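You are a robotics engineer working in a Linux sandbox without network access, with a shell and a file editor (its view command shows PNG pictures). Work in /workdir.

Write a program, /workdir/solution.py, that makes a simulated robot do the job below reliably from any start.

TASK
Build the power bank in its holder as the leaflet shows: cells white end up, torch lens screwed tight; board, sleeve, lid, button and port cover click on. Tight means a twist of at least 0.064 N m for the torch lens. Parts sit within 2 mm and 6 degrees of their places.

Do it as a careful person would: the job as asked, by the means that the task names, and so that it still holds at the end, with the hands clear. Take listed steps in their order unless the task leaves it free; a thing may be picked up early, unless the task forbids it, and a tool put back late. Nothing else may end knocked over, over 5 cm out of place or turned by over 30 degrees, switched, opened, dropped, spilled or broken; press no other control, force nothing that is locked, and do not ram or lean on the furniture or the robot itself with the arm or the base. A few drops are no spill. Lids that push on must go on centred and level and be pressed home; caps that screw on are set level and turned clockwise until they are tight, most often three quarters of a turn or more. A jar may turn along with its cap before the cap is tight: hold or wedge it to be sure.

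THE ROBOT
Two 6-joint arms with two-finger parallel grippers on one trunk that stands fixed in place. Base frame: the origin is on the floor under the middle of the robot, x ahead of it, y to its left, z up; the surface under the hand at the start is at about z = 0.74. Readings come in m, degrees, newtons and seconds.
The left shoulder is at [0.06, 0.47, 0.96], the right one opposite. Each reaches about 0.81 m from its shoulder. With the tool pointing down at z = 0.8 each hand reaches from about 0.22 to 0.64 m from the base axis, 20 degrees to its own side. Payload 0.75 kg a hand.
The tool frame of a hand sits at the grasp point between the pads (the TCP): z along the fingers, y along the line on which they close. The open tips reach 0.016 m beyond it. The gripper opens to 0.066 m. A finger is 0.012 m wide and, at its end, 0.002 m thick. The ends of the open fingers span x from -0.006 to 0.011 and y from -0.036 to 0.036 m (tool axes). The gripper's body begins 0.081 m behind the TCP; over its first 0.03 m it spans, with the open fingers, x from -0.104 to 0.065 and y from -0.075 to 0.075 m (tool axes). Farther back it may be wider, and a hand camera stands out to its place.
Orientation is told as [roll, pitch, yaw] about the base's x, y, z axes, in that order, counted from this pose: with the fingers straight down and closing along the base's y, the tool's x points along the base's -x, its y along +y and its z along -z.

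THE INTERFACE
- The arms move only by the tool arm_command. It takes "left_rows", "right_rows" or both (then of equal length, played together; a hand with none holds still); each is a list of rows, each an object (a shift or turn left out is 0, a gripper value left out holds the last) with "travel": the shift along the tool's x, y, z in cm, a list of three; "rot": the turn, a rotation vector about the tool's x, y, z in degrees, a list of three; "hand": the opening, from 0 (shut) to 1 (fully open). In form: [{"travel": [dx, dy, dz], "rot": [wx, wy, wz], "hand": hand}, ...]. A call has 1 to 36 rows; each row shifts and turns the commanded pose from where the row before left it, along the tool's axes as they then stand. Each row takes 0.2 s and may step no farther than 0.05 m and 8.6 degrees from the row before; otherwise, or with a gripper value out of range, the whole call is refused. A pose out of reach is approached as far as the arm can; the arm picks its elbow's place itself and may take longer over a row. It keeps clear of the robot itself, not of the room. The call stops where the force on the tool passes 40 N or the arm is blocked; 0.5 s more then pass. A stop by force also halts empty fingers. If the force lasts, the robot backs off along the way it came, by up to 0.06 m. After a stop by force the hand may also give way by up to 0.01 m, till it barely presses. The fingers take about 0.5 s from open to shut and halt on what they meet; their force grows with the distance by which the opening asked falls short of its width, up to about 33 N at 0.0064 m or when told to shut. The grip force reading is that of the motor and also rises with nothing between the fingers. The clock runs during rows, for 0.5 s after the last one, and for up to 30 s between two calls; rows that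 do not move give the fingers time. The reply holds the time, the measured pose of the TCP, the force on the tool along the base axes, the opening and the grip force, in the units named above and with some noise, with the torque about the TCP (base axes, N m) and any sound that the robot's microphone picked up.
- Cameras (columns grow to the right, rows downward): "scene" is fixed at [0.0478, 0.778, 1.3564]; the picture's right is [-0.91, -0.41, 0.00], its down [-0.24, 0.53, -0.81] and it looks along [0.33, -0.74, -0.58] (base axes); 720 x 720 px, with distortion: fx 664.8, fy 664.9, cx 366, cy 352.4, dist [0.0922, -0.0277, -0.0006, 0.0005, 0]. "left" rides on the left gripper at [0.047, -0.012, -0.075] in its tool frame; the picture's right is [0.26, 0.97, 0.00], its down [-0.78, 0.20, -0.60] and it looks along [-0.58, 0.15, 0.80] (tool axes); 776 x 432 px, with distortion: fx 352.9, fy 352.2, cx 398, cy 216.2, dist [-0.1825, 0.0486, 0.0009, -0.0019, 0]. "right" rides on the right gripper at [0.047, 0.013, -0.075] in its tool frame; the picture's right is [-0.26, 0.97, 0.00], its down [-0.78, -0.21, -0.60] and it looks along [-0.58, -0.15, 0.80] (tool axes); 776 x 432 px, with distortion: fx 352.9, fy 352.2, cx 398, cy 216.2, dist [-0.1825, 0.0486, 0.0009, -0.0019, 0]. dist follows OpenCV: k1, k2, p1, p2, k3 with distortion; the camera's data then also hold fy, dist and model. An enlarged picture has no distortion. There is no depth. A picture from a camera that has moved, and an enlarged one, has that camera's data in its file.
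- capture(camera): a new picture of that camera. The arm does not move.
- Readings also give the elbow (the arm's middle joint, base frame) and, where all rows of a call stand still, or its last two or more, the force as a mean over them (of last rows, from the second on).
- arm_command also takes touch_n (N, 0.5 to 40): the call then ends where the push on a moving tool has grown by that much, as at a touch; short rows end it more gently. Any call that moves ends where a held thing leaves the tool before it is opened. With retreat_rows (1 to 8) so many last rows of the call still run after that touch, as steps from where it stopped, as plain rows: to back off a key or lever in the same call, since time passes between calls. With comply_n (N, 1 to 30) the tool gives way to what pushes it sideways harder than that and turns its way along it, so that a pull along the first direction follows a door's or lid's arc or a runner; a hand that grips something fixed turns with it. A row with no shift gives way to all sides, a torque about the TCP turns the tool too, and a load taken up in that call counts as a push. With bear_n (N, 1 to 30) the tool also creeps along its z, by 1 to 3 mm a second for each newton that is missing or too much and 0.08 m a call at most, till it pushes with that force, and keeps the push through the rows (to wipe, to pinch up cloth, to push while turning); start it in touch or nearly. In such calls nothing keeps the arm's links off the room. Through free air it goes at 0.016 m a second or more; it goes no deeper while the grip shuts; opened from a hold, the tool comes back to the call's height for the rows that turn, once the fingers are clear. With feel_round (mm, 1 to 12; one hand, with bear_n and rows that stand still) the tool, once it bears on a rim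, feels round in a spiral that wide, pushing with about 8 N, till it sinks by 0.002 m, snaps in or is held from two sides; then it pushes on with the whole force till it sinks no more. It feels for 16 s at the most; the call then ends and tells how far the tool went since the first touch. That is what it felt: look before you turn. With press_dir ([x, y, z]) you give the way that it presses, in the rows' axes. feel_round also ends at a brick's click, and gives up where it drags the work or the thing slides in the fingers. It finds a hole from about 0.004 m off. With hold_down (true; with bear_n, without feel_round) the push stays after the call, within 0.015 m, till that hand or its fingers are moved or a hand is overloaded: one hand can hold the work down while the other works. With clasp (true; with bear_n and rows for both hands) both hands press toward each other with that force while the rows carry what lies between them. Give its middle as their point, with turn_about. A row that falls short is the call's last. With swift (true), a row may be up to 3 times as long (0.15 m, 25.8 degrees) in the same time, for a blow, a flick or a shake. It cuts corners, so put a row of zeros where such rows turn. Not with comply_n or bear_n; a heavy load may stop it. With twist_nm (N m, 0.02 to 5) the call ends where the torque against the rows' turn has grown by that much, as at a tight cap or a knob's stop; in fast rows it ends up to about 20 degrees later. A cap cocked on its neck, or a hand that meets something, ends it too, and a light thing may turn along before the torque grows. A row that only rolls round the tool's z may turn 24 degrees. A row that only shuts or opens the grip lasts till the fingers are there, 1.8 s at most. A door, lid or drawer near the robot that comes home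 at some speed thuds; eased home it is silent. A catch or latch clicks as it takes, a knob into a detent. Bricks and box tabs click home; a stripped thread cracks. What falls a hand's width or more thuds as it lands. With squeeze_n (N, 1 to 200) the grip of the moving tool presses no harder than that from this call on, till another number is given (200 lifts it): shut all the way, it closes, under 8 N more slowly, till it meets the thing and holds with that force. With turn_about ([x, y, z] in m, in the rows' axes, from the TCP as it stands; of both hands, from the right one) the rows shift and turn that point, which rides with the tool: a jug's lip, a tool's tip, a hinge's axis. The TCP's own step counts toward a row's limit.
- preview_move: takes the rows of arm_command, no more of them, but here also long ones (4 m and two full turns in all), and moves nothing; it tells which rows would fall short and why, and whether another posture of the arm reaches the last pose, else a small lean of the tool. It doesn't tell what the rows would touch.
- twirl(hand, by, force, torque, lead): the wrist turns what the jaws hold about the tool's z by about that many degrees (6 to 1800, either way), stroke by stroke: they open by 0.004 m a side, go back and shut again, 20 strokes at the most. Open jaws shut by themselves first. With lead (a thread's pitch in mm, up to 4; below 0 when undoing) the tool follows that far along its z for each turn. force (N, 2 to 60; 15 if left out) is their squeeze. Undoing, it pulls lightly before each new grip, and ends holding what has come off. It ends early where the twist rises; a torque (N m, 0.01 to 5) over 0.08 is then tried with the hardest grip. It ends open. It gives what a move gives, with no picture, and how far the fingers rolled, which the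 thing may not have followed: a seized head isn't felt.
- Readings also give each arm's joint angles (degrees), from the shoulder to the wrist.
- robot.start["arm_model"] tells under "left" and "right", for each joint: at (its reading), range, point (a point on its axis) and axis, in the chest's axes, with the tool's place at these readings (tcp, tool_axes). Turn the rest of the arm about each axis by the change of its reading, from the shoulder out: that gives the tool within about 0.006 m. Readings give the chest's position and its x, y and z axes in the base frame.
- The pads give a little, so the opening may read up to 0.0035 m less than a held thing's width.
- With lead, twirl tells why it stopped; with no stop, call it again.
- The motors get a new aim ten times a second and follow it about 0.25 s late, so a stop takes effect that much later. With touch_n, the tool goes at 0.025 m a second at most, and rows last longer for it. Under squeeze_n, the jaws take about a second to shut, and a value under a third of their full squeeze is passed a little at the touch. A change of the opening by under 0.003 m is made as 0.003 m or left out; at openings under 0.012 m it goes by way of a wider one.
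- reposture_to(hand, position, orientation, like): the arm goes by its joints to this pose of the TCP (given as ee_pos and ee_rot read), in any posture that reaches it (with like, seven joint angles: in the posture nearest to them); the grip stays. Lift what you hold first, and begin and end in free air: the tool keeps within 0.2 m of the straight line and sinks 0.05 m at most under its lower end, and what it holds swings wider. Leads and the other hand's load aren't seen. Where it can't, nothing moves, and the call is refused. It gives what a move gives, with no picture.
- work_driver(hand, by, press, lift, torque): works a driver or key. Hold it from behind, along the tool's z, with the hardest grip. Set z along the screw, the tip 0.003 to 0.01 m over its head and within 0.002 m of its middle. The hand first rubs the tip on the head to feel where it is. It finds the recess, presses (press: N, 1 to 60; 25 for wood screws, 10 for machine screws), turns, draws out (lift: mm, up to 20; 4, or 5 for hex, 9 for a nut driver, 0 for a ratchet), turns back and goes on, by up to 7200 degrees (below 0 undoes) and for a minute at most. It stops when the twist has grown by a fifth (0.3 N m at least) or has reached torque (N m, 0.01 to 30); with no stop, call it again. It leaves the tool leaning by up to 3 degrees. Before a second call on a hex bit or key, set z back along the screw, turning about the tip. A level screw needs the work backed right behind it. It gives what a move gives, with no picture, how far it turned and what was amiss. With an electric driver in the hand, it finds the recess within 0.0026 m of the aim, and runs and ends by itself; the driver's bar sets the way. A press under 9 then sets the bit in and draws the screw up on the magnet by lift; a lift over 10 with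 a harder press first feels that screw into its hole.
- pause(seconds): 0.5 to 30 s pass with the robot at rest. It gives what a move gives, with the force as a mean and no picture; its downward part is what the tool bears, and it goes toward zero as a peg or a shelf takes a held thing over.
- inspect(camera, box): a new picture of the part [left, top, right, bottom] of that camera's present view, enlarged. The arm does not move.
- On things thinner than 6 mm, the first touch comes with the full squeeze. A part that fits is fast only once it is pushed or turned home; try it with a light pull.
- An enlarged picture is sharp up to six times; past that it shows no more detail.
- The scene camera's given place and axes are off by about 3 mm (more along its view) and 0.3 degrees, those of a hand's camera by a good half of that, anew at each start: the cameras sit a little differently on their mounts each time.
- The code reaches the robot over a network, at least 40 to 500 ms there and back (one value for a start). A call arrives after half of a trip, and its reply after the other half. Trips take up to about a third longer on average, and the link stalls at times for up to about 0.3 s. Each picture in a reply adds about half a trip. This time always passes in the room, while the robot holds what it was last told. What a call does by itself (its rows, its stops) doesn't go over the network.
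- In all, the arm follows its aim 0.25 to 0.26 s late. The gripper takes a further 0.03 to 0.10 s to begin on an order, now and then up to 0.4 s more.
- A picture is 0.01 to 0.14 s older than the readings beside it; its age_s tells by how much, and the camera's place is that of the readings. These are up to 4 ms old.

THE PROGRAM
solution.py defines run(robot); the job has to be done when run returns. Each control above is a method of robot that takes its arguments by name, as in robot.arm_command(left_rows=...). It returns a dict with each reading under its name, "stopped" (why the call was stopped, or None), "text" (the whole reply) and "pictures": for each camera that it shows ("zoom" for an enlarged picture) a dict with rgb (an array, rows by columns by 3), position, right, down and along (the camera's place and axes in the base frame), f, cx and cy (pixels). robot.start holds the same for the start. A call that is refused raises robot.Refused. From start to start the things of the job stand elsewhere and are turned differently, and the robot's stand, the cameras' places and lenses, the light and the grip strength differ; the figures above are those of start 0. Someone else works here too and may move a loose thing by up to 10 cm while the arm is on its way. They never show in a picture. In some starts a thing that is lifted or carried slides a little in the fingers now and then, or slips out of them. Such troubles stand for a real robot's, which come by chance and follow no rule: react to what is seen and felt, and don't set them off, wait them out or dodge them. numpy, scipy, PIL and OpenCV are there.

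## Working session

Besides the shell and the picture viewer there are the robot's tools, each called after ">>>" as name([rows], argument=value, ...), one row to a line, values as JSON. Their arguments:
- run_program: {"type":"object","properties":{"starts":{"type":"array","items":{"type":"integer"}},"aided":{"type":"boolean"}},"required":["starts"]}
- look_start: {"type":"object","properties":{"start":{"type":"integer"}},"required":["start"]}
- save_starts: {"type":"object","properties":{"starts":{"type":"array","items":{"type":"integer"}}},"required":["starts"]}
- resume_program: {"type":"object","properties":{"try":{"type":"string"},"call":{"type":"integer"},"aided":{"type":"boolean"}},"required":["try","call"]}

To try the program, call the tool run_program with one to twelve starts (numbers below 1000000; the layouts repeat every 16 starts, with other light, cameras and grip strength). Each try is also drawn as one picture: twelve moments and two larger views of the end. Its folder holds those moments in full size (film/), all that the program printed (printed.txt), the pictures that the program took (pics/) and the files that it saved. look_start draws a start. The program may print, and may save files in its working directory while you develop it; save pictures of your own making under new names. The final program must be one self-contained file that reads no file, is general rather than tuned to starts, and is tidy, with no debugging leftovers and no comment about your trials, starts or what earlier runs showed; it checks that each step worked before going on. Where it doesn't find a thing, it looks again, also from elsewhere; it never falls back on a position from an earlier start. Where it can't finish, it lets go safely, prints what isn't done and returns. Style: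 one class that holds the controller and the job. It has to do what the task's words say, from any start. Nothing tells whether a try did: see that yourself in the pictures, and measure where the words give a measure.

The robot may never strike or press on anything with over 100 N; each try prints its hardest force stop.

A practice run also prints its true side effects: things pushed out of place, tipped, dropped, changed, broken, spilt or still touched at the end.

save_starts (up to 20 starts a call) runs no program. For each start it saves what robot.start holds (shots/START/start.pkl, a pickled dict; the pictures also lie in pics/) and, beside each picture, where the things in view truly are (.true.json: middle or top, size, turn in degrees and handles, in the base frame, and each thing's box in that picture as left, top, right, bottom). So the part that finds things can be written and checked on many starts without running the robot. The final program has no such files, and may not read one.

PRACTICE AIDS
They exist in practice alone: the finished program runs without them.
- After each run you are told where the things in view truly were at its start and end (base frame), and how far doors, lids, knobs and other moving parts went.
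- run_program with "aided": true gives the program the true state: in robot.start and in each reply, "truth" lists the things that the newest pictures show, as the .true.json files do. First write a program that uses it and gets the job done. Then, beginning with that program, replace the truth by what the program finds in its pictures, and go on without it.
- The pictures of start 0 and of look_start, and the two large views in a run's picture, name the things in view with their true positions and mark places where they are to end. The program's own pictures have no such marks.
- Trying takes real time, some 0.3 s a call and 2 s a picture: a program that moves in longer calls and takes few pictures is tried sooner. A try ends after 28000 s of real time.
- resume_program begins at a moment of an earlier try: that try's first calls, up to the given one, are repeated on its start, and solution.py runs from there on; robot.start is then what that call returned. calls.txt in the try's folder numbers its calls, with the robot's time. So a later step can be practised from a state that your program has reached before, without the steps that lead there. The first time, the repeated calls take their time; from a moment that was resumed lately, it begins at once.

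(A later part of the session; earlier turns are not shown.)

```bash
cd /workdir; cat src/f_main.py
```

```text
# ---------------------------------------------------------------- the builder

SPARE = 0.005
FRICTION_LAG = np.array([0.12, 0.85, 0.35, 0.2, 0.3, 0.22]) * DEG
STIFFNESS = np.array([100, 290, 200, 40, 135, 10])
JOINT_SETS = [np.flatnonzero([k >> j & 1 for j in range(6)]) for k in range(1, 64)]

# An arm's errors are its joints' offsets and twists of its base, its hand and its camera's mount.
JOINTS, BASE, DRIFT, MOUNT = (slice(6 * k, 6 * k + 6) for k in range(4))
ARM_SPREADS = (np.eye(6) * (2 * DEG) ** 2, spread_of(3, 0.4), spread_of(0.35, 0.06), spread_of((2, 2, 3), 0.25))
PICTURE_SPREAD = spread_of(0.1, 0.1)
NUDGES = (spread_of(2, 2), spread_of((7, 7, 4), (4, 4, 7)))
SLIPS = (spread_of((3, 1, 3), (3, 5, 3)), spread_of((8, 1, 8), (3, 14, 3)))
MOST_THINGS = 28
RELAY_COST = 7
LEAST_MERIT = 0.3
SURVEY = ((0.3, (0.25, 0.34, 0.43, 0.52, 0.61, 0.70)), (0.06, (0.66, 0.55, 0.45, 0.35, 0.25)))
CLEAR_SIGHT = 22 * DEG


def reach_cost(spare):
    return np.where(spare < SPARE, np.inf, (np.maximum(0.04 - spare, 0) / 0.025) ** 2 + (np.maximum(0.012 - spare, 0) / 0.004) ** 2)


def slack_scale(slack):
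    return np.r_[np.array(slack)[[0, 0, 1]] * MM, np.array(slack)[[2, 2, 3]] * DEG]


class Builder:
    """Keeps a map of the bench and of the arms' own errors, and builds the power bank by it."""

    def __init__(self, robot):
        self.robot, self.reply = robot, robot.start
        self.things = []
        self.watched = []
        self.fixtures = []
        self.bare = np.zeros(PLAN.shape[:2], bool)
        self.spread = np.zeros((48 + 6 * MOST_THINGS,) * 2)
        chest = pose(np.array(self.reply["chest axes"]).T, self.reply["chest position"])
        self.arms = []
        for k, name in enumerate(HANDS):
            read = read_pose(self.reply, name)
            self.arms.append(Record(
                name=name, shoulder=apply(chest, self.reply["arm_model"][name]["point"][1]), aim=read, looked_from=read,
                mount=inverse(read) @ camera_pose(self.reply["pictures"][name]), looks=0, error=np.zeros(24),
                slot=np.arange(24 * k, 24 * k + 24), sag=np.zeros(6), wood=None, held=None, grip=None))
            for part, spread in zip((JOINTS, BASE, DRIFT, MOUNT), ARM_SPREADS):
                self.forget(self.arms[k].slot[part], spread)

    # ------------------------------------------------------------ the map

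    def forget(self, slot, spread):
        self.spread[slot, :] = self.spread[:, slot] = 0
        self.spread[np.ix_(slot, slot)] = spread

    def loosen(self, thing, spread):
        self.spread[np.ix_(thing.slot, thing.slot)] += spread

    def add_thing(self, kind, where, spread):
        first = min(set(range(48, len(self.spread), 6)) - {thing.slot[0] for thing in self.things})
        thing = Record(kind=kind, shape=SHAPES[kind], pose=where, slot=np.arange(first, first + 6), in_hand=None,
                       built=False, seen=None)
        self.things.append(thing)
        self.forget(thing.slot, spread)
        return thing

    def remove(self, thing):
        self.things = [other for other in self.things if other is not thing]

    def all_of(self, kind):
        return [thing for thing in self.things if thing.kind == kind]

    def reading(self, arm):
        return read_pose(self.reply, arm.name)

    def base_error(self, arm):
        return nudged(pose(None, arm.shoulder), arm.error[BASE]) @ pose(None, -arm.shoulder)

    def tool(self, arm, read=None):
        """Where the tool truly is at a reading, by default the latest."""
        q = joints_for(arm.shoulder, self.reading(arm) if read is None else read) + arm.error[JOINTS]
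        return nudged(self.base_error(arm) @ forward(arm.shoulder, q)[0], arm.error[DRIFT])

    def joints_at(self, arm, T):
        """The joint readings at which the tool truly is at T."""
        return joints_for(arm.shoulder, inverse(self.base_error(arm)) @ nudged(T, -arm.error[DRIFT])) - arm.error[JOINTS]

    def spare(self, arm, T):
        """The reach that is left with the tool truly at T."""
        read = forward(arm.shoulder, self.joints_at(arm, T))[0]
        return min(spare_reach(arm.shoulder, wrist_of(read)), spare_reach(arm.shoulder, wrist_of(T)) + 0.005)

    def in_reach(self, arm, T):
        """T, drawn in toward the shoulder as far as need be."""
        T = drawn_in(arm.shoulder, T)
        return drawn_in(arm.shoulder, T, SPARE + spare_reach(arm.shoulder, wrist_of(T)) - self.spare(arm, T))

    def solids(self, leave_out=(), near=None, within=0.0):
        return [solid for thing in self.things if not any(thing is other for other in leave_out)
                and (near is None or np.linalg.norm((thing.pose[:3, 3] - near)[:2]) < within + KINDS[thing.kind].size[0] * MM / 2)
                for solid in placed_solids(thing)]

    def place_view(self, view):
        arm = view.arm
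        view.tool = self.tool(arm, view.read)
        view.pose = view.tool @ nudged(arm.mount, arm.error[MOUNT])
        if arm.held:
            arm.held.pose = view.tool @ arm.held.in_hand

    def relative_motion(self, view, thing):
        """How a thing moves against a camera with each number of the map."""
        arm, at, A = view.arm, thing.pose[:3, 3], np.zeros((6, len(self.spread)))
        A[:, arm.slot[MOUNT]] = -lever(view.pose[:3, 3], at) @ turned_axes(view.tool)
        if thing is arm.held:
            A[:, thing.slot] = turned_axes(view.tool)
        else:
            A[:, thing.slot] = np.eye(6)
            A[:, arm.slot[JOINTS]] = -jacobian(arm.shoulder, joints_for(arm.shoulder, view.read) + arm.error[JOINTS], at)
            A[:, arm.slot[BASE]] = -lever(arm.shoulder, at)
            A[:, arm.slot[DRIFT]] = -lever(view.tool[:3, 3], at)
        return A

    def learn(self, found):
        """Carries what a picture showed about one thing over to the whole map."""
        gain = self.spread @ found.motion.T @ np.linalg.inv(found.before)
        self.spread -= gain @ (found.before - found.spread) @ gain.T
        self.spread = (self.spread + self.spread.T) / 2
        change = gain @ found.twist
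        for arm in self.arms:
            arm.error += change[arm.slot]
        for thing in self.things:
            if thing.in_hand is None:
                thing.pose = nudged(thing.pose, change[thing.slot])
            else:
                thing.in_hand = nudged(thing.in_hand, change[thing.slot])

    def examine(self, view, thing, search=None, doubt=np.zeros((6, 6))):
        """Fits a thing to a picture near where the map has it, searching as widely as the map is unsure."""
        A = self.relative_motion(view, thing)
        spread = A @ self.spread @ A.T + A[:, thing.slot] @ doubt @ A[:, thing.slot].T + PICTURE_SPREAD
        middle = (view.pose[:3, 3] + thing.pose[:3, 3]) / 2
        others = self.solids([thing], middle, np.linalg.norm((middle - thing.pose[:3, 3])[:2]) + 0.06)
        guess = Record(shape=thing.shape, pose=rough_fit(view, thing, others, spread if search is None else search))
        found = fit(view, guess, others, thing.pose, spread)
        found.motion, found.before, found.doubt, found.twist = A, spread, doubt, difference(found.pose, thing.pose)
        found.surprise = found.twist @ np.linalg.solve(spread, found.twist)
        if search is None and np.sqrt(np.trace(spread[:3, :3])) > 0.008:
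            found.good = found.share > 0.8 and found.count > max(20, 0.5 * found.whole)
        else:
            found.good = found.share > 0.55 and found.count * found.share >= 10
        found.good &= found.surprise < 60
        return found

    def match(self, view, thing, watched=False):
        """Looks for a thing near where the map has it, farther off if it is watched, and learns from it if it is there."""
        if not in_picture(view, project(view, apply(thing.pose, hull_points(thing.kind)))).any():
            return None
        found = self.examine(view, thing)
        for doubt in SLIPS if thing is view.arm.held else NUDGES:
            if (found.good and found.surprise < 18 and found.share > 0.85 * watched) or not (found.good or watched):
                break
            again = self.examine(view, thing, doubt=doubt)
            if again.good and (not found.good or found.surprise >= 18 or again.share > found.share + 0.08):
                found = again
        if found.good:
            self.loosen(thing, found.doubt)
            self.learn(found)
            self.place_view(view)
        return found

    def turn_to(self, view):
        """Makes a picture the one that the map learns from; the hand's drift differs from place to place."""
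        arm = view.arm
        way = difference(view.read, arm.looked_from)
        kept, drift = np.exp(-0.05 - np.linalg.norm(way[:3]) / 0.15 - np.linalg.norm(way[3:])), arm.slot[DRIFT]
        arm.looked_from = view.read
        arm.error[DRIFT] *= kept
        self.spread[drift, :] *= kept
        self.spread[:, drift] *= kept
        self.spread[np.ix_(drift, drift)] += (1 - kept ** 2) * ARM_SPREADS[2]
        self.place_view(view)

    def picture(self, arm):
        picture = self.robot.capture(camera=arm.name)["pictures"][arm.name]
        arm.looks += 1
        arm.mount = nudged(arm.mount, difference(inverse(self.reading(arm)) @ camera_pose(picture), arm.mount) / arm.looks)
        view = make_view(picture, finger_screens(self.reply[arm.name + "_width"], nudged(arm.mount, arm.error[MOUNT])))
        view.arm, view.read, view.wood = arm, camera_pose(picture) @ inverse(arm.mount), arm.wood
        self.turn_to(view)
        return view

    def look(self, arm):
        """Takes a picture and brings the map into line with it."""
        view = self.picture(arm)
        if arm.held:
            self.loosen(arm.held, spread_of((1, 0.3, 1.5), (0.5, 2, 0.5)))
        for thing in sorted(self.things, key=lambda t: -KINDS[t.kind].size[0] / np.linalg.norm(t.pose[:3, 3] - view.pose[:3, 3])):
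            thing.seen = self.match(view, thing, any(thing is other for other in self.watched))
        if arm.wood is not None:
            self.chart(view)
        return view

    # ------------------------------------------------------------ finding

    def sightings(self, view, kind):
        """The things of a kind that a picture shows and the map hasn't."""
        self.place_view(view)
        sightings = []
        for sign in SIGNS[kind]:
            for patch in patches(view, sign, {"cell": 12, "rack": 8}.get(kind, 3)):
                for flip in (0, np.pi) if KINDS[kind].turns == 1 else (0,):
                    guess = flat_pose(*patch.place, TABLE, patch.yaw + flip) @ sign.posture
                    if self.taken(kind, guess):
                        continue
                    thing = self.add_thing(kind, guess, sign.spread)
                    found = self.examine(view, thing, spread_of((4, 4, 0.1), (0.1, 0.1, 1 if KINDS[kind].turns == ROUND else 4)))
                    self.remove(thing)
                    merit = found.share ** 2 * found.count / (found.count + 0.3 * found.whole) * (0.5 + 0.6 * patch.score)
                    if found.share > 0.7 and found.surprise < 20 and found.count > max(25, 0.45 * found.whole):
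                        sightings.append(Record(view=view, place=inverse(view.pose) @ found.pose, sign=sign, merit=merit))
        return sightings

    def taken(self, kind, where):
        middle = apply(where, (0, 0, KINDS[kind].size[2] * MM / 2))
        return clearance(middle[None], self.fixtures) < 0 or any(thing.in_hand is None and (thing.kind, kind) != ("rack", "cell")
                   and (np.abs(apply(inverse(thing.pose), middle)[:2]) < np.array(KINDS[thing.kind].size[:2]) * MM / 2 + 0.003).all()
                   for thing in self.things)

    def discover(self, views, kind):
        """Adds to the map what these pictures show best of a kind, till it has as many as there are."""
        sightings = [sighting for view in views for sighting in self.sightings(view, kind)]
        for sighting in sorted(sightings, key=lambda s: -s.merit):
            if sighting.merit > LEAST_MERIT and self.missing(kind):
                self.adopt(kind, sighting, views)

    def adopt(self, kind, sighting, views):
        """Enters a sighting in the map, unless the other pictures speak against it."""
        view, posture = sighting.view, sighting.sign.posture
        self.turn_to(view)
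        level = view.pose @ sighting.place @ inverse(posture)
        where = flat_pose(*level[:2, 3], TABLE, yaw_of(level)) @ posture
        if self.taken(kind, where):
            return
        before = self.spread.copy(), [arm.error.copy() for arm in self.arms], [(thing.pose, thing.in_hand) for thing in self.things]
        thing = self.add_thing(kind, where, sighting.sign.spread)
        found = self.examine(view, thing, spread_of(1, 0.5))
        votes = [found.good]
        if found.good:
            self.learn(found)
            for other in sorted(views, key=lambda v: (v.arm is not view.arm, np.linalg.norm(difference(v.read, view.read))))[1:]:
                self.turn_to(other)
                found = self.match(other, thing)
                if found and found.count > 0.6 * found.whole:
                    votes.append(found.share > 0.6)
        if np.mean(votes) < 0.55:
            self.remove(thing)
            self.spread = before[0]
            for arm, error in zip(self.arms, before[1]):
                arm.error = error
            for other, poses in zip(self.things, before[2]):
                other.pose, other.in_hand = poses
        elif kind == "holder":
            self.fixtures = fixtures_round(thing.pose)

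    def missing(self, kind):
        return (10 if kind == "cell" else 1) - len(self.all_of(kind))

    def view_from(self, arm, eye, target, heading=0.0):
        goal = self.in_reach(arm, self.vantage(arm, eye, target, heading))
        if min(goal[2, 3], self.tool(arm)[2, 3]) > TABLE + 0.2:
            self.slide(arm, goal, 0.03, opening=FULL_OPENING)
        else:
            self.travel(arm, goal, FULL_OPENING)
        return self.look(arm)

    def survey(self, kinds, offset=0.0):
        """Looks over the whole bench with both hands' cameras."""
        views = []
        for arm in self.arms:
            self.make_room(arm)
            side = np.sign(arm.shoulder[1])
            own = [self.view_from(arm, (0.22 + 0.3 * (x - 0.24), side * (y + offset), 1.09), (x + offset, side * (y + offset), TABLE))
                   for y, xs in SURVEY for x in xs]
            arm.wood = wood_colour(own) if arm.wood is None else arm.wood
            for view in own:
                view.wood = arm.wood
            views += own
        for kind in kinds:
            self.discover(views, kind)
        for view in views:
            self.place_view(view)
            self.chart(view)

    def chart(self, view):
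        """Notes where a picture shows the bare table."""
        self.bare |= from_above(view, "wood", 0) > 0.6

    def search(self, kind, near=None):
        """Finds a thing that the map hasn't: round a place first, then all over the bench."""
        count = len(self.all_of(kind))
        if near is not None:
            arm = min(self.arms, key=lambda a: np.linalg.norm(a.shoulder - near))
            self.make_room(arm)
            views = []
            for x, y in ((0, 0), (-0.09, 0.05), (0.09, -0.05)):
                target = (near[0] + x, near[1], TABLE)
                views.append(self.view_from(arm, (0.24 + 0.4 * (target[0] - 0.24), near[1] + y, 1.04), target))
                self.discover(views[-1:], kind)
                if len(self.all_of(kind)) > count:
                    return
        for offset in (0.04, -0.04):
            self.survey([kind], offset)
            if len(self.all_of(kind)) > count:
                return
        raise LookupError(f"the {kind} is nowhere to be seen")

    # ------------------------------------------------------------ moving

    def send(self, arm, aims, opening=None, **options):
        """Commands the arm through poses as it reads them; tells whether it was stopped."""
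        steps = [arm.aim]
        for T in aims:
            steps += between(steps[-1], drawn_in(arm.shoulder, T), 0.045, 8 * DEG)
        for first in range(1, len(steps), 36):
            rows = []
            for T in steps[first:first + 36]:
                step, arm.aim = inverse(arm.aim) @ T, T
                rows.append({"travel": (100 * step[:3, 3]).tolist(), "rot": (rotation_vector(step[:3, :3]) / DEG).tolist()})
            if opening is not None:
                rows[0]["hand"] = float(np.clip(opening / FULL_OPENING, 0, 1))
            self.reply = self.robot.arm_command(**{arm.name + "_rows": rows}, **options)
            if self.reply["stopped"]:
                arm.aim = self.reading(arm)
                break
        if arm.held:
            arm.held.pose = self.tool(arm) @ arm.held.in_hand
            if opening is None and self.reply[arm.name + "_width"] < arm.grip.width - 0.005:
                raise RuntimeError(f"the {arm.held.kind} left the fingers")
        return bool(self.reply["stopped"])

    def joints(self, arm):
        return joints_for(arm.shoulder, self.reading(arm))

    def lag(self, arm):
        """How far each joint trails its aim, beyond its steady sag."""
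        return joints_for(arm.shoulder, arm.aim) - self.joints(arm) - arm.sag

    def follow(self, arm, path, opening=None, free=True, **options):
        """Moves the tool along true poses, leading each joint by what its friction holds it back."""
        q, lag, aims = self.joints(arm), np.clip(self.lag(arm), -FRICTION_LAG, FRICTION_LAG), []
        for T in path:
            step = self.joints_at(arm, T) - q
            q, lag = q + step, np.clip(lag + 8 * step, -FRICTION_LAG, FRICTION_LAG)
            aims.append(forward(arm.shoulder, q + lag + arm.sag)[0])
        stopped = self.send(arm, aims + aims[-1:], opening, **options)
        if free and not stopped:
            arm.sag += 0.6 * (self.lag(arm) - lag) * (np.abs(lag) > 0.9 * FRICTION_LAG)
        return stopped

    def slide(self, arm, goal, step=0.012, **options):
        return self.follow(arm, between(self.tool(arm), goal, step, 5 * DEG), **options)

    def miss(self, arm, goal, point):
        """The twist from the tool to its goal, told about a point in the tool's axes."""
        return difference(goal @ pose(None, point), self.tool(arm) @ pose(None, point))

    def nudge(self, arm, miss, scale, point, free=True):
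        """Moves those joints that best make up for a miss, given how unsurely each answers."""
        q, lag = self.joints(arm), self.lag(arm)
        J = jacobian(arm.shoulder, q, apply(self.reading(arm), point)) / scale[:, None]
        choices = []
        for joints in JOINT_SETS:
            step = np.zeros(6)
            step[joints] = np.linalg.lstsq(J[:, joints], miss / scale, rcond=None)[0]
            lead = np.sign(step) * np.maximum(0, 0.9 * FRICTION_LAG - np.sign(step) * lag)
            doubt = (step != 0) * (0.07 * DEG + 0.15 * np.abs(lead))
            choices.append((np.sum((miss / scale - J @ step) ** 2) + np.sum((J * doubt) ** 2), step + lead))
        change = min(choices, key=lambda choice: choice[0])[1]
        if change[1] == 0:
            change[1] = np.clip(-arm.sag[1] - lag[1], -0.5 * FRICTION_LAG[1], 0.5 * FRICTION_LAG[1]) * (lag[1] > -0.3 * FRICTION_LAG[1])
        self.send(arm, [forward(arm.shoulder, q + lag + arm.sag + change)[0]] * 2)
        if free:
            moved, lag = self.joints(arm) - q, self.lag(arm)
            driven = (np.abs(moved) > 0.1 * DEG) & (moved * change > 0)
            arm.sag += 0.6 * (lag - np.where(driven, np.sign(moved) * FRICTION_LAG, np.clip(lag, -FRICTION_LAG, FRICTION_LAG)))

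    def steer(self, arm, goal, slack, point=TIP_MIDDLE, tries=6):
        """Nudges the tool till it is at its goal within the slack (mm level, mm up, degrees tilt, degrees turn)."""
        scale = slack_scale(slack)
        for _ in range(tries):
            miss = self.miss(arm, goal, point)
            if np.abs(miss / scale).max() < 1:
                return True
            self.nudge(arm, miss, scale, point)
        return np.abs(self.miss(arm, goal, point) / scale).max() < 1

    def outline_points(self, arm, opening):
        points = [finger_points(opening), BODY_POINTS]
        if arm.held:
            points.append(apply(arm.held.in_hand, hull_points(arm.held.kind)))
        return np.vstack(points)

    def route(self, arm, goal):
        """A way to the goal that goes up, across above everything, and down."""
        start = self.tool(arm)
        points = self.outline_points(arm, FULL_OPENING)
        solids = self.solids([arm.held]) + self.fixtures
        best = (-np.inf, None)
        for rise in np.arange(0, 0.16, 0.02):
            for pull in (0, 0.05):
                ends = []
                for T in (start, goal):
                    height = max(start[2, 3], goal[2, 3], TABLE + 0.085 - (apply(T, points)[:, 2].min() - T[2, 3])) + rise
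                    ends.append(self.in_reach(arm, shifted(T, (0, 0, height - T[2, 3]))))
                a, b = (joints_for(arm.shoulder, T) for T in ends)
                count = int(max(np.abs(b - a).sum() / (9 * DEG), np.linalg.norm(difference(*ends)[:3]) / 0.03)) + 1
                across = []
                for share in np.linspace(0, 1, count + 1):
                    place = (1 - share) * ends[0][:3, 3] + share * ends[1][:3, 3] - (pull * np.sin(np.pi * share), 0, 0)
                    across.append(self.in_reach(arm, pose(forward(arm.shoulder, a + share * (b - a))[0][:3, :3], place)))
                swept = np.vstack([apply(T, points) for T in across])
                margin = min(clearance(swept, solids), swept[:, 2].min() - TABLE - 0.05)
                if margin > best[0] + 0.002:
                    best = (margin, across)
                if best[0] > 0.02:
                    break
            if best[0] > 0.02:
                break
        across = best[1]
        return between(start, across[0], 0.025, 8 * DEG) + across + across[-1:] + between(across[-1], goal, 0.02, 8 * DEG)

    def travel(self, arm, goal, opening=None):
        return self.follow(arm, self.route(arm, goal), opening)

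    def park(self, arm):
        side = np.sign(arm.shoulder[1])
        rest = pose(rot_z(-side * 30 * DEG) @ DOWN, arm.shoulder + (0.26, -side * 0.06, 0.03))
        if np.linalg.norm(difference(rest, self.tool(arm))[:3]) > 0.03:
            self.travel(arm, rest)

    def make_room(self, arm):
        for other in self.arms:
            if other is not arm:
                self.park(other)

    def set_fingers(self, arm, opening, **options):
        return self.send(arm, [arm.aim] * 3, opening, **options)

    def vantage(self, arm, eye, target, heading):
        """The tool's pose at which the camera sees a target from a place, clear of the fingers."""
        sight = unit(np.subtract(target, eye))
        right = unit(np.cross(rot_z(heading)[:, 0], sight))
        camera = pose(np.c_[right, np.cross(sight, right), sight] @ rot_x(-CLEAR_SIGHT), eye)
        return camera @ inverse(arm.mount)
```

```bash
cd /workdir; cat src/g_job.py
```

```text
    # ------------------------------------------------------------ planning

    def gaps(self, T, opening, solids):
        """How far the fingers and the gripper's body stay from the solids and the table, as shares of what they need."""
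        fingers, body = apply(T, finger_points(opening)), apply(T, BODY_POINTS)
        return np.array([min(clearance(fingers, solids), fingers[:, 2].min() - TABLE + 0.005) / 0.0015,
                         min(clearance(body, solids), body[:, 2].min() - TABLE) / 0.006])

    def stance_cost(self, arm, T, opening, solids, rise):
        """What it costs to stand at T and rise from there; infinite where the arm can't or would touch something."""
        spare = min(self.spare(arm, T), self.spare(arm, shifted(T, rise * UP)))
        q = joints_for(arm.shoulder, T)
        if spare < SPARE or abs(q[3]) > 75 * DEG or not 12 * DEG < q[4] < 118 * DEG or abs(q[5]) > 167 * DEG:
            return np.inf
        gaps = self.gaps(T, opening, solids)
        return np.inf if gaps.min() < 1 else reach_cost(spare) + np.sum(3 / gaps ** 2) + 0.1 * q[5] ** 2

    def stances(self, arm, part, task=None, ignore=()):
        """For each grip, the cost and pose of the best stance where a task lets go of the part, or else where it stands."""
        where, rise = part.pose, 0.02
        if task:
            where, rise = shifted(self.goal(task), max(task.leave, 0) * UP), max(*task.rims, task.hover, 0) + 0.006 - max(task.leave, 0)
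        solids = self.solids([part, *ignore], where[:3, 3], 0.22) + self.fixtures
        found = []
        for grip, holds in zip(grips_of(part.kind), holds_of(part.kind)):
            tools = where @ holds
            tools = tools[(spare_reach(arm.shoulder, wrist_of(tools)) > 0) & (tools[:, 2, 2] < -0.4)]
            if task and task.base.kind != "table" and not grip.precise:
                tools = []
            costs = [self.stance_cost(arm, T, grip.opening, solids, rise) for T in tools]
            found.append((min(costs), tools[np.argmin(costs)]) if costs else (np.inf, None))
        return found

    def best_carry(self, arm, part, task, starts, ends):
        """The cheapest grip with which one arm takes the part from the one set of stances to the other."""
        grips = grips_of(part.kind)
        costs = [grip.cost + start[0] + end[0] for grip, start, end in zip(grips, starts, ends)]
        best = int(np.argmin(costs))
        return Record(cost=costs[best], arm=arm, part=part, task=task, grip=grips[best], pick=starts[best][1], place=ends[best][1])

    def free_spots(self, part):
        """The poses in which a part could stand on the bare table, in the middle of the bench."""
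        length, width, _ = KINDS[part.kind].size
        front = self.all_of("holder")[0].pose[0, 3] - 0.21
        rim = raised(oblong(length + 16, width + 16, -0.8, step=8)[0], 0) * MM
        area = np.vstack([rim * share for share in (1, 0.65, 0.3)])
        yaws = [0.0] if KINDS[part.kind].turns == ROUND else np.arange(0, 2 * np.pi / KINDS[part.kind].turns, 15 * DEG)
        spots = np.array([flat_pose(x, y, TABLE, yaw) for x in front + np.arange(0.03, 0.3, 0.02) for y in np.arange(-0.24, 0.37, 0.02) for yaw in yaws])
        cells = np.round((np.einsum("sij,pj->spi", spots[:, :2, :3], area) + spots[:, None, :2, 3] - PLAN[0, 0]) / PLAN_STEP).astype(int)
        return np.array([spot for spot in spots[self.bare[cells[..., 0], cells[..., 1]].all(1)]
                         if clearance(apply(spot, area) + 0.005 * UP, self.solids([part], spot[:3, 3], 0.09) + self.fixtures) > 0.002])

    def relay(self, part, starts, ends, limit, ignore=(), keep_clear=None):
        """The first half of the cheapest way by a stop on the table, with the cost of the whole."""
        best, spots = Record(cost=limit, arm=None), self.free_spots(part)
        if not len(spots):
            return best
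        wrists = np.einsum("sij,gtj->sgti", spots[:, :3, :3], wrist_of(holds_of(part.kind))) + spots[:, None, None, :3, 3]
        reach = [reach_cost(spare_reach(arm.shoulder, wrists).max(-1) - 0.005) + [grip.cost for grip in grips_of(part.kind)] for arm in self.arms]
        first, second = (np.array([(r + [cost for cost, _ in each]).min(1) for r, each in zip(reach, stances)]) for stances in (starts, ends))
        hopes = first.min(0) + second.min(0) + RELAY_COST
        if keep_clear is not None:
            hopes[np.linalg.norm(spots[:, None, :2, 3] - keep_clear[:, :2], axis=-1).min(1) < KINDS[part.kind].size[0] * MM / 2 + 0.03] = np.inf
        for _ in range(10):
            index = hopes.argmin()
            if hopes[index] + 1 >= best.cost:
                break
            giver, taker = first[:, index].argmin(), second[:, index].argmin()
            task = Record(base=Record(kind="table", pose=np.eye(4)), offset=spots[index], **vars(RECIPES["table"]))
            there = {k: self.stances(self.arms[k], part, task, ignore) for k in {giver, taker}}
            carry = self.best_carry(self.arms[giver], part, task, starts[giver], there[giver])
            carry.then = self.best_carry(self.arms[taker], part, task, there[taker], ends[taker])
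            carry.cost += RELAY_COST + carry.then.cost
            best = carry if carry.cost < best.cost else best
            hopes[(np.linalg.norm(spots[:, :2, 3] - spots[index, :2, 3], axis=1) < 0.03) & (spots[:, :2, 0] @ spots[index, :2, 0] > 0.9)] = np.inf
        return best

    def cheapest(self, part, task, ignore=()):
        """The best first carry toward a part's place, direct or by a stop on the table."""
        starts = [self.stances(arm, part, None, ignore) for arm in self.arms]
        ends = [self.stances(arm, part, task, ignore) for arm in self.arms]
        direct = min((self.best_carry(arm, part, task, *pair) for arm, *pair in zip(self.arms, starts, ends)), key=lambda c: c.cost)
        direct.then = direct
        if direct.cost < RELAY_COST + 1:
            return direct
        relay = self.relay(part, starts, ends, direct.cost, ignore)
        return direct if relay.arm is None else relay

    def plan(self, part, task):
        """The next carry that helps a part to its place: of the part itself, or of one that stands in its way."""
        carry = self.cheapest(part, task)
        if carry.cost < np.inf:
            return carry
        loose = [thing for thing in self.things if thing.kind in ("cell", "sleeve", "deep", "shallow", "lid") and not thing.built]
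        wish = self.cheapest(part, task, loose)
        if wish.cost < np.inf:
            needs = [(wish.pick, wish.grip.opening), (wish.then.place, wish.then.grip.opening)]
            keep_clear = np.vstack([apply(T, np.vstack([finger_points(opening), BODY_POINTS])) for T, opening in needs])
            gaps = [min(self.gaps(T, opening, placed_solids(thing)).min() for T, opening in needs) for thing in loose]
            for thing in [loose[k] for k in np.argsort(gaps) if gaps[k] < 1 and loose[k] is not part]:
                anywhere = [[(0.0, None)] * len(grips_of(thing.kind))] * 2
                carry = self.relay(thing, [self.stances(arm, thing) for arm in self.arms], anywhere, np.inf, keep_clear=keep_clear)
                if carry.arm:
                    return carry
        raise RuntimeError(f"no hand can bring the {part.kind} to its place")

    # ------------------------------------------------------------ handling

    def goal(self, task):
        """The level pose at which a task's part is to end."""
        entry = task.base.pose @ shifted(task.offset, max(task.rims, default=0) * UP)
        return flat_pose(*(entry[:3, 3] - max(task.rims, default=0) * UP), yaw_of(entry))

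    def attach(self, arm, part, grip):
        part.in_hand = inverse(self.tool(arm)) @ part.pose
        part.in_hand[1, 3] -= apply(part.in_hand, grip.middle)[1]
        arm.held, arm.grip = part, grip
        self.forget(part.slot, spread_of((1.5, 1, 1.5), (1.5, 3, 2)))

    def detach(self, arm, spread):
        part = arm.held
        part.pose, part.in_hand, arm.held = self.tool(arm) @ part.in_hand, None, None
        self.forget(part.slot, spread)

    def approach(self, arm, goal, opening=None):
        """Goes to a pose by way of a look from above it; goal gives that pose as the map has it."""
        room = TABLE + 0.085 - apply(goal(), self.outline_points(arm, FULL_OPENING))[:, 2].min()
        self.travel(arm, self.in_reach(arm, shifted(goal(), max(room, 0) * UP)), opening)
        self.look(arm)
        if room > 0.01:
            self.slide(arm, goal())
            self.look(arm)

    def confirm(self, arm, thing):
        """Makes sure that the last picture showed a thing, looking again from a little higher if it didn't."""
        if not (thing.seen and thing.seen.good):
            self.slide(arm, self.in_reach(arm, shifted(self.tool(arm), 0.02 * UP)))
            self.look(arm)
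        if not (thing.seen and thing.seen.good):
            raise RuntimeError(f"the {thing.kind} isn't where it should be")

    def pick(self, carry):
        arm, grip, part = carry.arm, carry.grip, carry.part
        hold = inverse(part.pose) @ carry.pick

        def above(height):
            T = shifted(part.pose @ hold, height * UP)
            return pose(carry.pick[:3, :3], T[:3, 3]) if KINDS[part.kind].turns == ROUND and tilt_of(part.pose) < 1 else T

        self.make_room(arm)
        self.approach(arm, lambda: above(0.035), grip.opening)
        self.confirm(arm, part)
        self.slide(arm, above(0.006))
        self.look(arm)
        self.steer(arm, above(0), (1.4, 1.1, 1.3, 1.8))
        self.set_fingers(arm, 0)
        if abs(self.reply[arm.name + "_width"] + 0.0012 - grip.width) > 0.003:
            self.set_fingers(arm, grip.opening)
            raise RuntimeError(f"the fingers missed the {part.kind}")
        self.attach(arm, part, grip)
        self.slide(arm, shifted(self.tool(arm), 0.035 * UP))
        self.look(arm)
        self.confirm(arm, part)

    def tool_for(self, arm, goal, like):
        """The tool's pose that puts the held part at its goal, in the symmetric way that is most like a given pose."""
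        tools = [goal @ turn @ inverse(arm.held.in_hand) for turn in symmetries(arm.held.kind)]
        best = min(tools, key=lambda T: np.linalg.norm(difference(T, like)[3:]))
        if KINDS[arm.held.kind].turns == ROUND:
            best = goal @ flat_pose(0, 0, 0, difference(like, best)[5]) @ inverse(goal) @ best
        return best

    def above(self, carry, height):
        """The tool's pose that holds the part so high over its goal."""
        return self.tool_for(carry.arm, shifted(self.goal(carry.task), height * UP), carry.place)

    def height(self, carry):
        """How far the held part stands above its goal."""
        return carry.arm.held.pose[2, 3] - self.goal(carry.task)[2, 3]

    def wiggle(self, arm, T, size, turn):
        """Circles the tool round a pose."""
        path = [nudged(T, np.r_[size * np.cos(a), size * np.sin(a), 0, 0, 0, turn * np.sin(2 * a)]) for a in np.arange(10) * np.pi / 4]
        self.follow(arm, path + [T], free=False)

    def align(self, carry, height):
        arm = carry.arm
        self.slide(arm, self.above(carry, height + 0.003), 0.006)
        self.look(arm)
        self.steer(arm, self.above(carry, height), carry.task.slack, arm.held.in_hand[:3, 3], tries=10)

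    def enter(self, carry, rim):
        """Works the held part past a rim that it meets at a height above its goal."""
        arm = carry.arm
        for _ in range(4):
            self.align(carry, rim + 0.002)
            self.slide(arm, self.above(carry, rim - 0.0035), 0.002, free=False)
            for size in (0.0007, 0.0013, 0.002, None):
                if self.height(carry) < rim - 0.0017:
                    return
                if size:
                    self.wiggle(arm, self.above(carry, rim - 0.003), size, min(carry.task.slack[3], 0.5) * DEG)
        raise RuntimeError(f"the {arm.held.kind} doesn't go in")

    def push(self, arm, force, point):
        """Presses straight down on a point, harder step by step; tells whether something clicked."""
        clicked = False
        for level in np.arange(force % 7 + 7, force + 1, 7):
            q = self.joints(arm)
            torque = jacobian(arm.shoulder, q, apply(self.reading(arm), point))[:3].T @ (-level * UP)
            lead = torque / STIFFNESS + FRICTION_LAG * np.clip(torque / STIFFNESS / FRICTION_LAG * 2, -1, 1)
            self.send(arm, [forward(arm.shoulder, q + arm.sag + lead)[0]] * 3)
            clicked = "click" in self.reply["text"]
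            if clicked or self.reply["stopped"]:
                break
        self.send(arm, [forward(arm.shoulder, self.joints(arm) + arm.sag)[0]] * 2)
        return clicked

    def seat(self, carry):
        """Brings the held part to where it is let go."""
        arm, task = carry.arm, carry.task
        self.approach(arm, lambda: self.above(carry, max(*task.rims, task.leave, 0) + 0.015))
        self.confirm(arm, arm.held)
        for rim in task.rims:
            self.enter(carry, rim)
        if not task.rims:
            self.align(carry, max(task.leave, task.hover))
        if task.rims or task.leave < task.hover:
            self.slide(arm, self.above(carry, task.leave), 0.002, free=False)

    def release(self, carry):
        arm, part = carry.arm, carry.arm.held
        self.send(arm, [forward(arm.shoulder, self.joints(arm) + arm.sag)[0]] * 3, arm.grip.opening - 0.002)
        self.detach(arm, spread_of((1, 1, 3), (2, 2, 1.5)))
        part.pose = self.goal(carry.task)
        self.slide(arm, shifted(self.tool(arm), 0.03 * UP))
        self.look(arm)
        self.confirm(arm, part)

    # ------------------------------------------------------------ the job

    def recover(self, part):
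        """Lets go, and finds out anew where a part is."""
        for arm in self.arms:
            if arm.held:
                self.detach(arm, spread_of(3, 3))
                self.set_fingers(arm, arm.grip.opening - 0.002)
        self.remove(part)
        self.search(part.kind, part.pose[:3, 3])

    def loose_part(self, kind):
        while not any(not thing.built for thing in self.all_of(kind)):
            self.search(kind)
        holder = self.all_of("holder")[0].pose[:3, 3]
        return min((thing for thing in self.all_of(kind) if not thing.built), key=lambda t: np.linalg.norm(t.pose[:3, 3] - holder))

    def install(self, kind, base, at):
        task = Record(base=self.all_of(base)[0], offset=pose(None, np.array(at) * MM), **vars(RECIPES[kind]))
        troubles = 0
        for _ in range(14):
            part = self.loose_part(kind)
            try:
                carry = self.plan(part, task)
                part = carry.part
                self.watched = [part, task.base]
                self.pick(carry)
                self.seat(carry)
                if carry.task is task:
                    self.fasten(carry)
                self.release(carry)
                if carry.task is task:
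                    self.finish(part, carry)
                    part.built = True
                    return
            except RuntimeError as trouble:
                print(f"Trying again: {trouble}.")
                self.recover(part)
                troubles += 1
                if troubles > 3:
                    break
        raise LookupError(f"the {kind} couldn't be fitted")

    def fasten(self, carry):
        arm = carry.arm
        carry.clicked = False
        if carry.part.kind == "lens":
            self.screw(carry)
        elif carry.task.force and carry.task.leave <= 0.002:
            self.wiggle(arm, self.above(carry, carry.task.leave - 0.001), 0.0008, 0)
            carry.clicked = self.push(arm, carry.task.force, arm.held.in_hand[:3, 3])
            self.look(arm)

    def screw(self, carry):
        arm = carry.arm
        self.look(arm)
        self.reply = self.robot.twirl(hand=arm.name, by=900, force=10, torque=0.08, lead=2)
        arm.aim = self.reading(arm)

    def finish(self, part, carry):
        """Presses a part home with the shut fingers, unless it has clicked."""
        arm, task = carry.arm, carry.task
        if not task.force or carry.clicked or task.button is None:
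            return
        R = self.tool(arm)[:3, :3]
        point = TIP_MIDDLE + (-TIP_HALF_WIDTH * np.clip(R[2, 0] / 0.1, -1, 1), 0, 0)

        def above(height):
            return pose(R, apply(part.pose, task.button) + height * UP - R @ point)

        self.slide(arm, above(0.02), opening=0)
        self.look(arm)
        self.slide(arm, above(0.005), 0.006)
        self.steer(arm, above(0.003), (1, 1.5, 2, 3), point)
        self.slide(arm, above(-0.001), 0.002, free=False)
        carry.clicked = self.push(arm, task.force, point)
        self.slide(arm, shifted(self.tool(arm), 0.035 * UP), opening=0)
        self.set_fingers(arm, FULL_OPENING)
        self.loosen(part, spread_of((0.5, 0.5, 2), (2, 2, 0.5)))
        self.look(arm)

    def build(self):
        self.survey(SIGNS)
        if self.missing("holder"):
            self.search("holder")
        holder = self.all_of("holder")[0]
        holder.pose = holder.pose @ flat_pose(0, 0, 0, np.pi * (holder.pose[1, 0] > 0))
        for kind, base, at in STEPS:
            self.install(kind, base, at)
        for arm in self.arms:
            self.park(arm)


def run(robot):
    Builder(robot).build()
```

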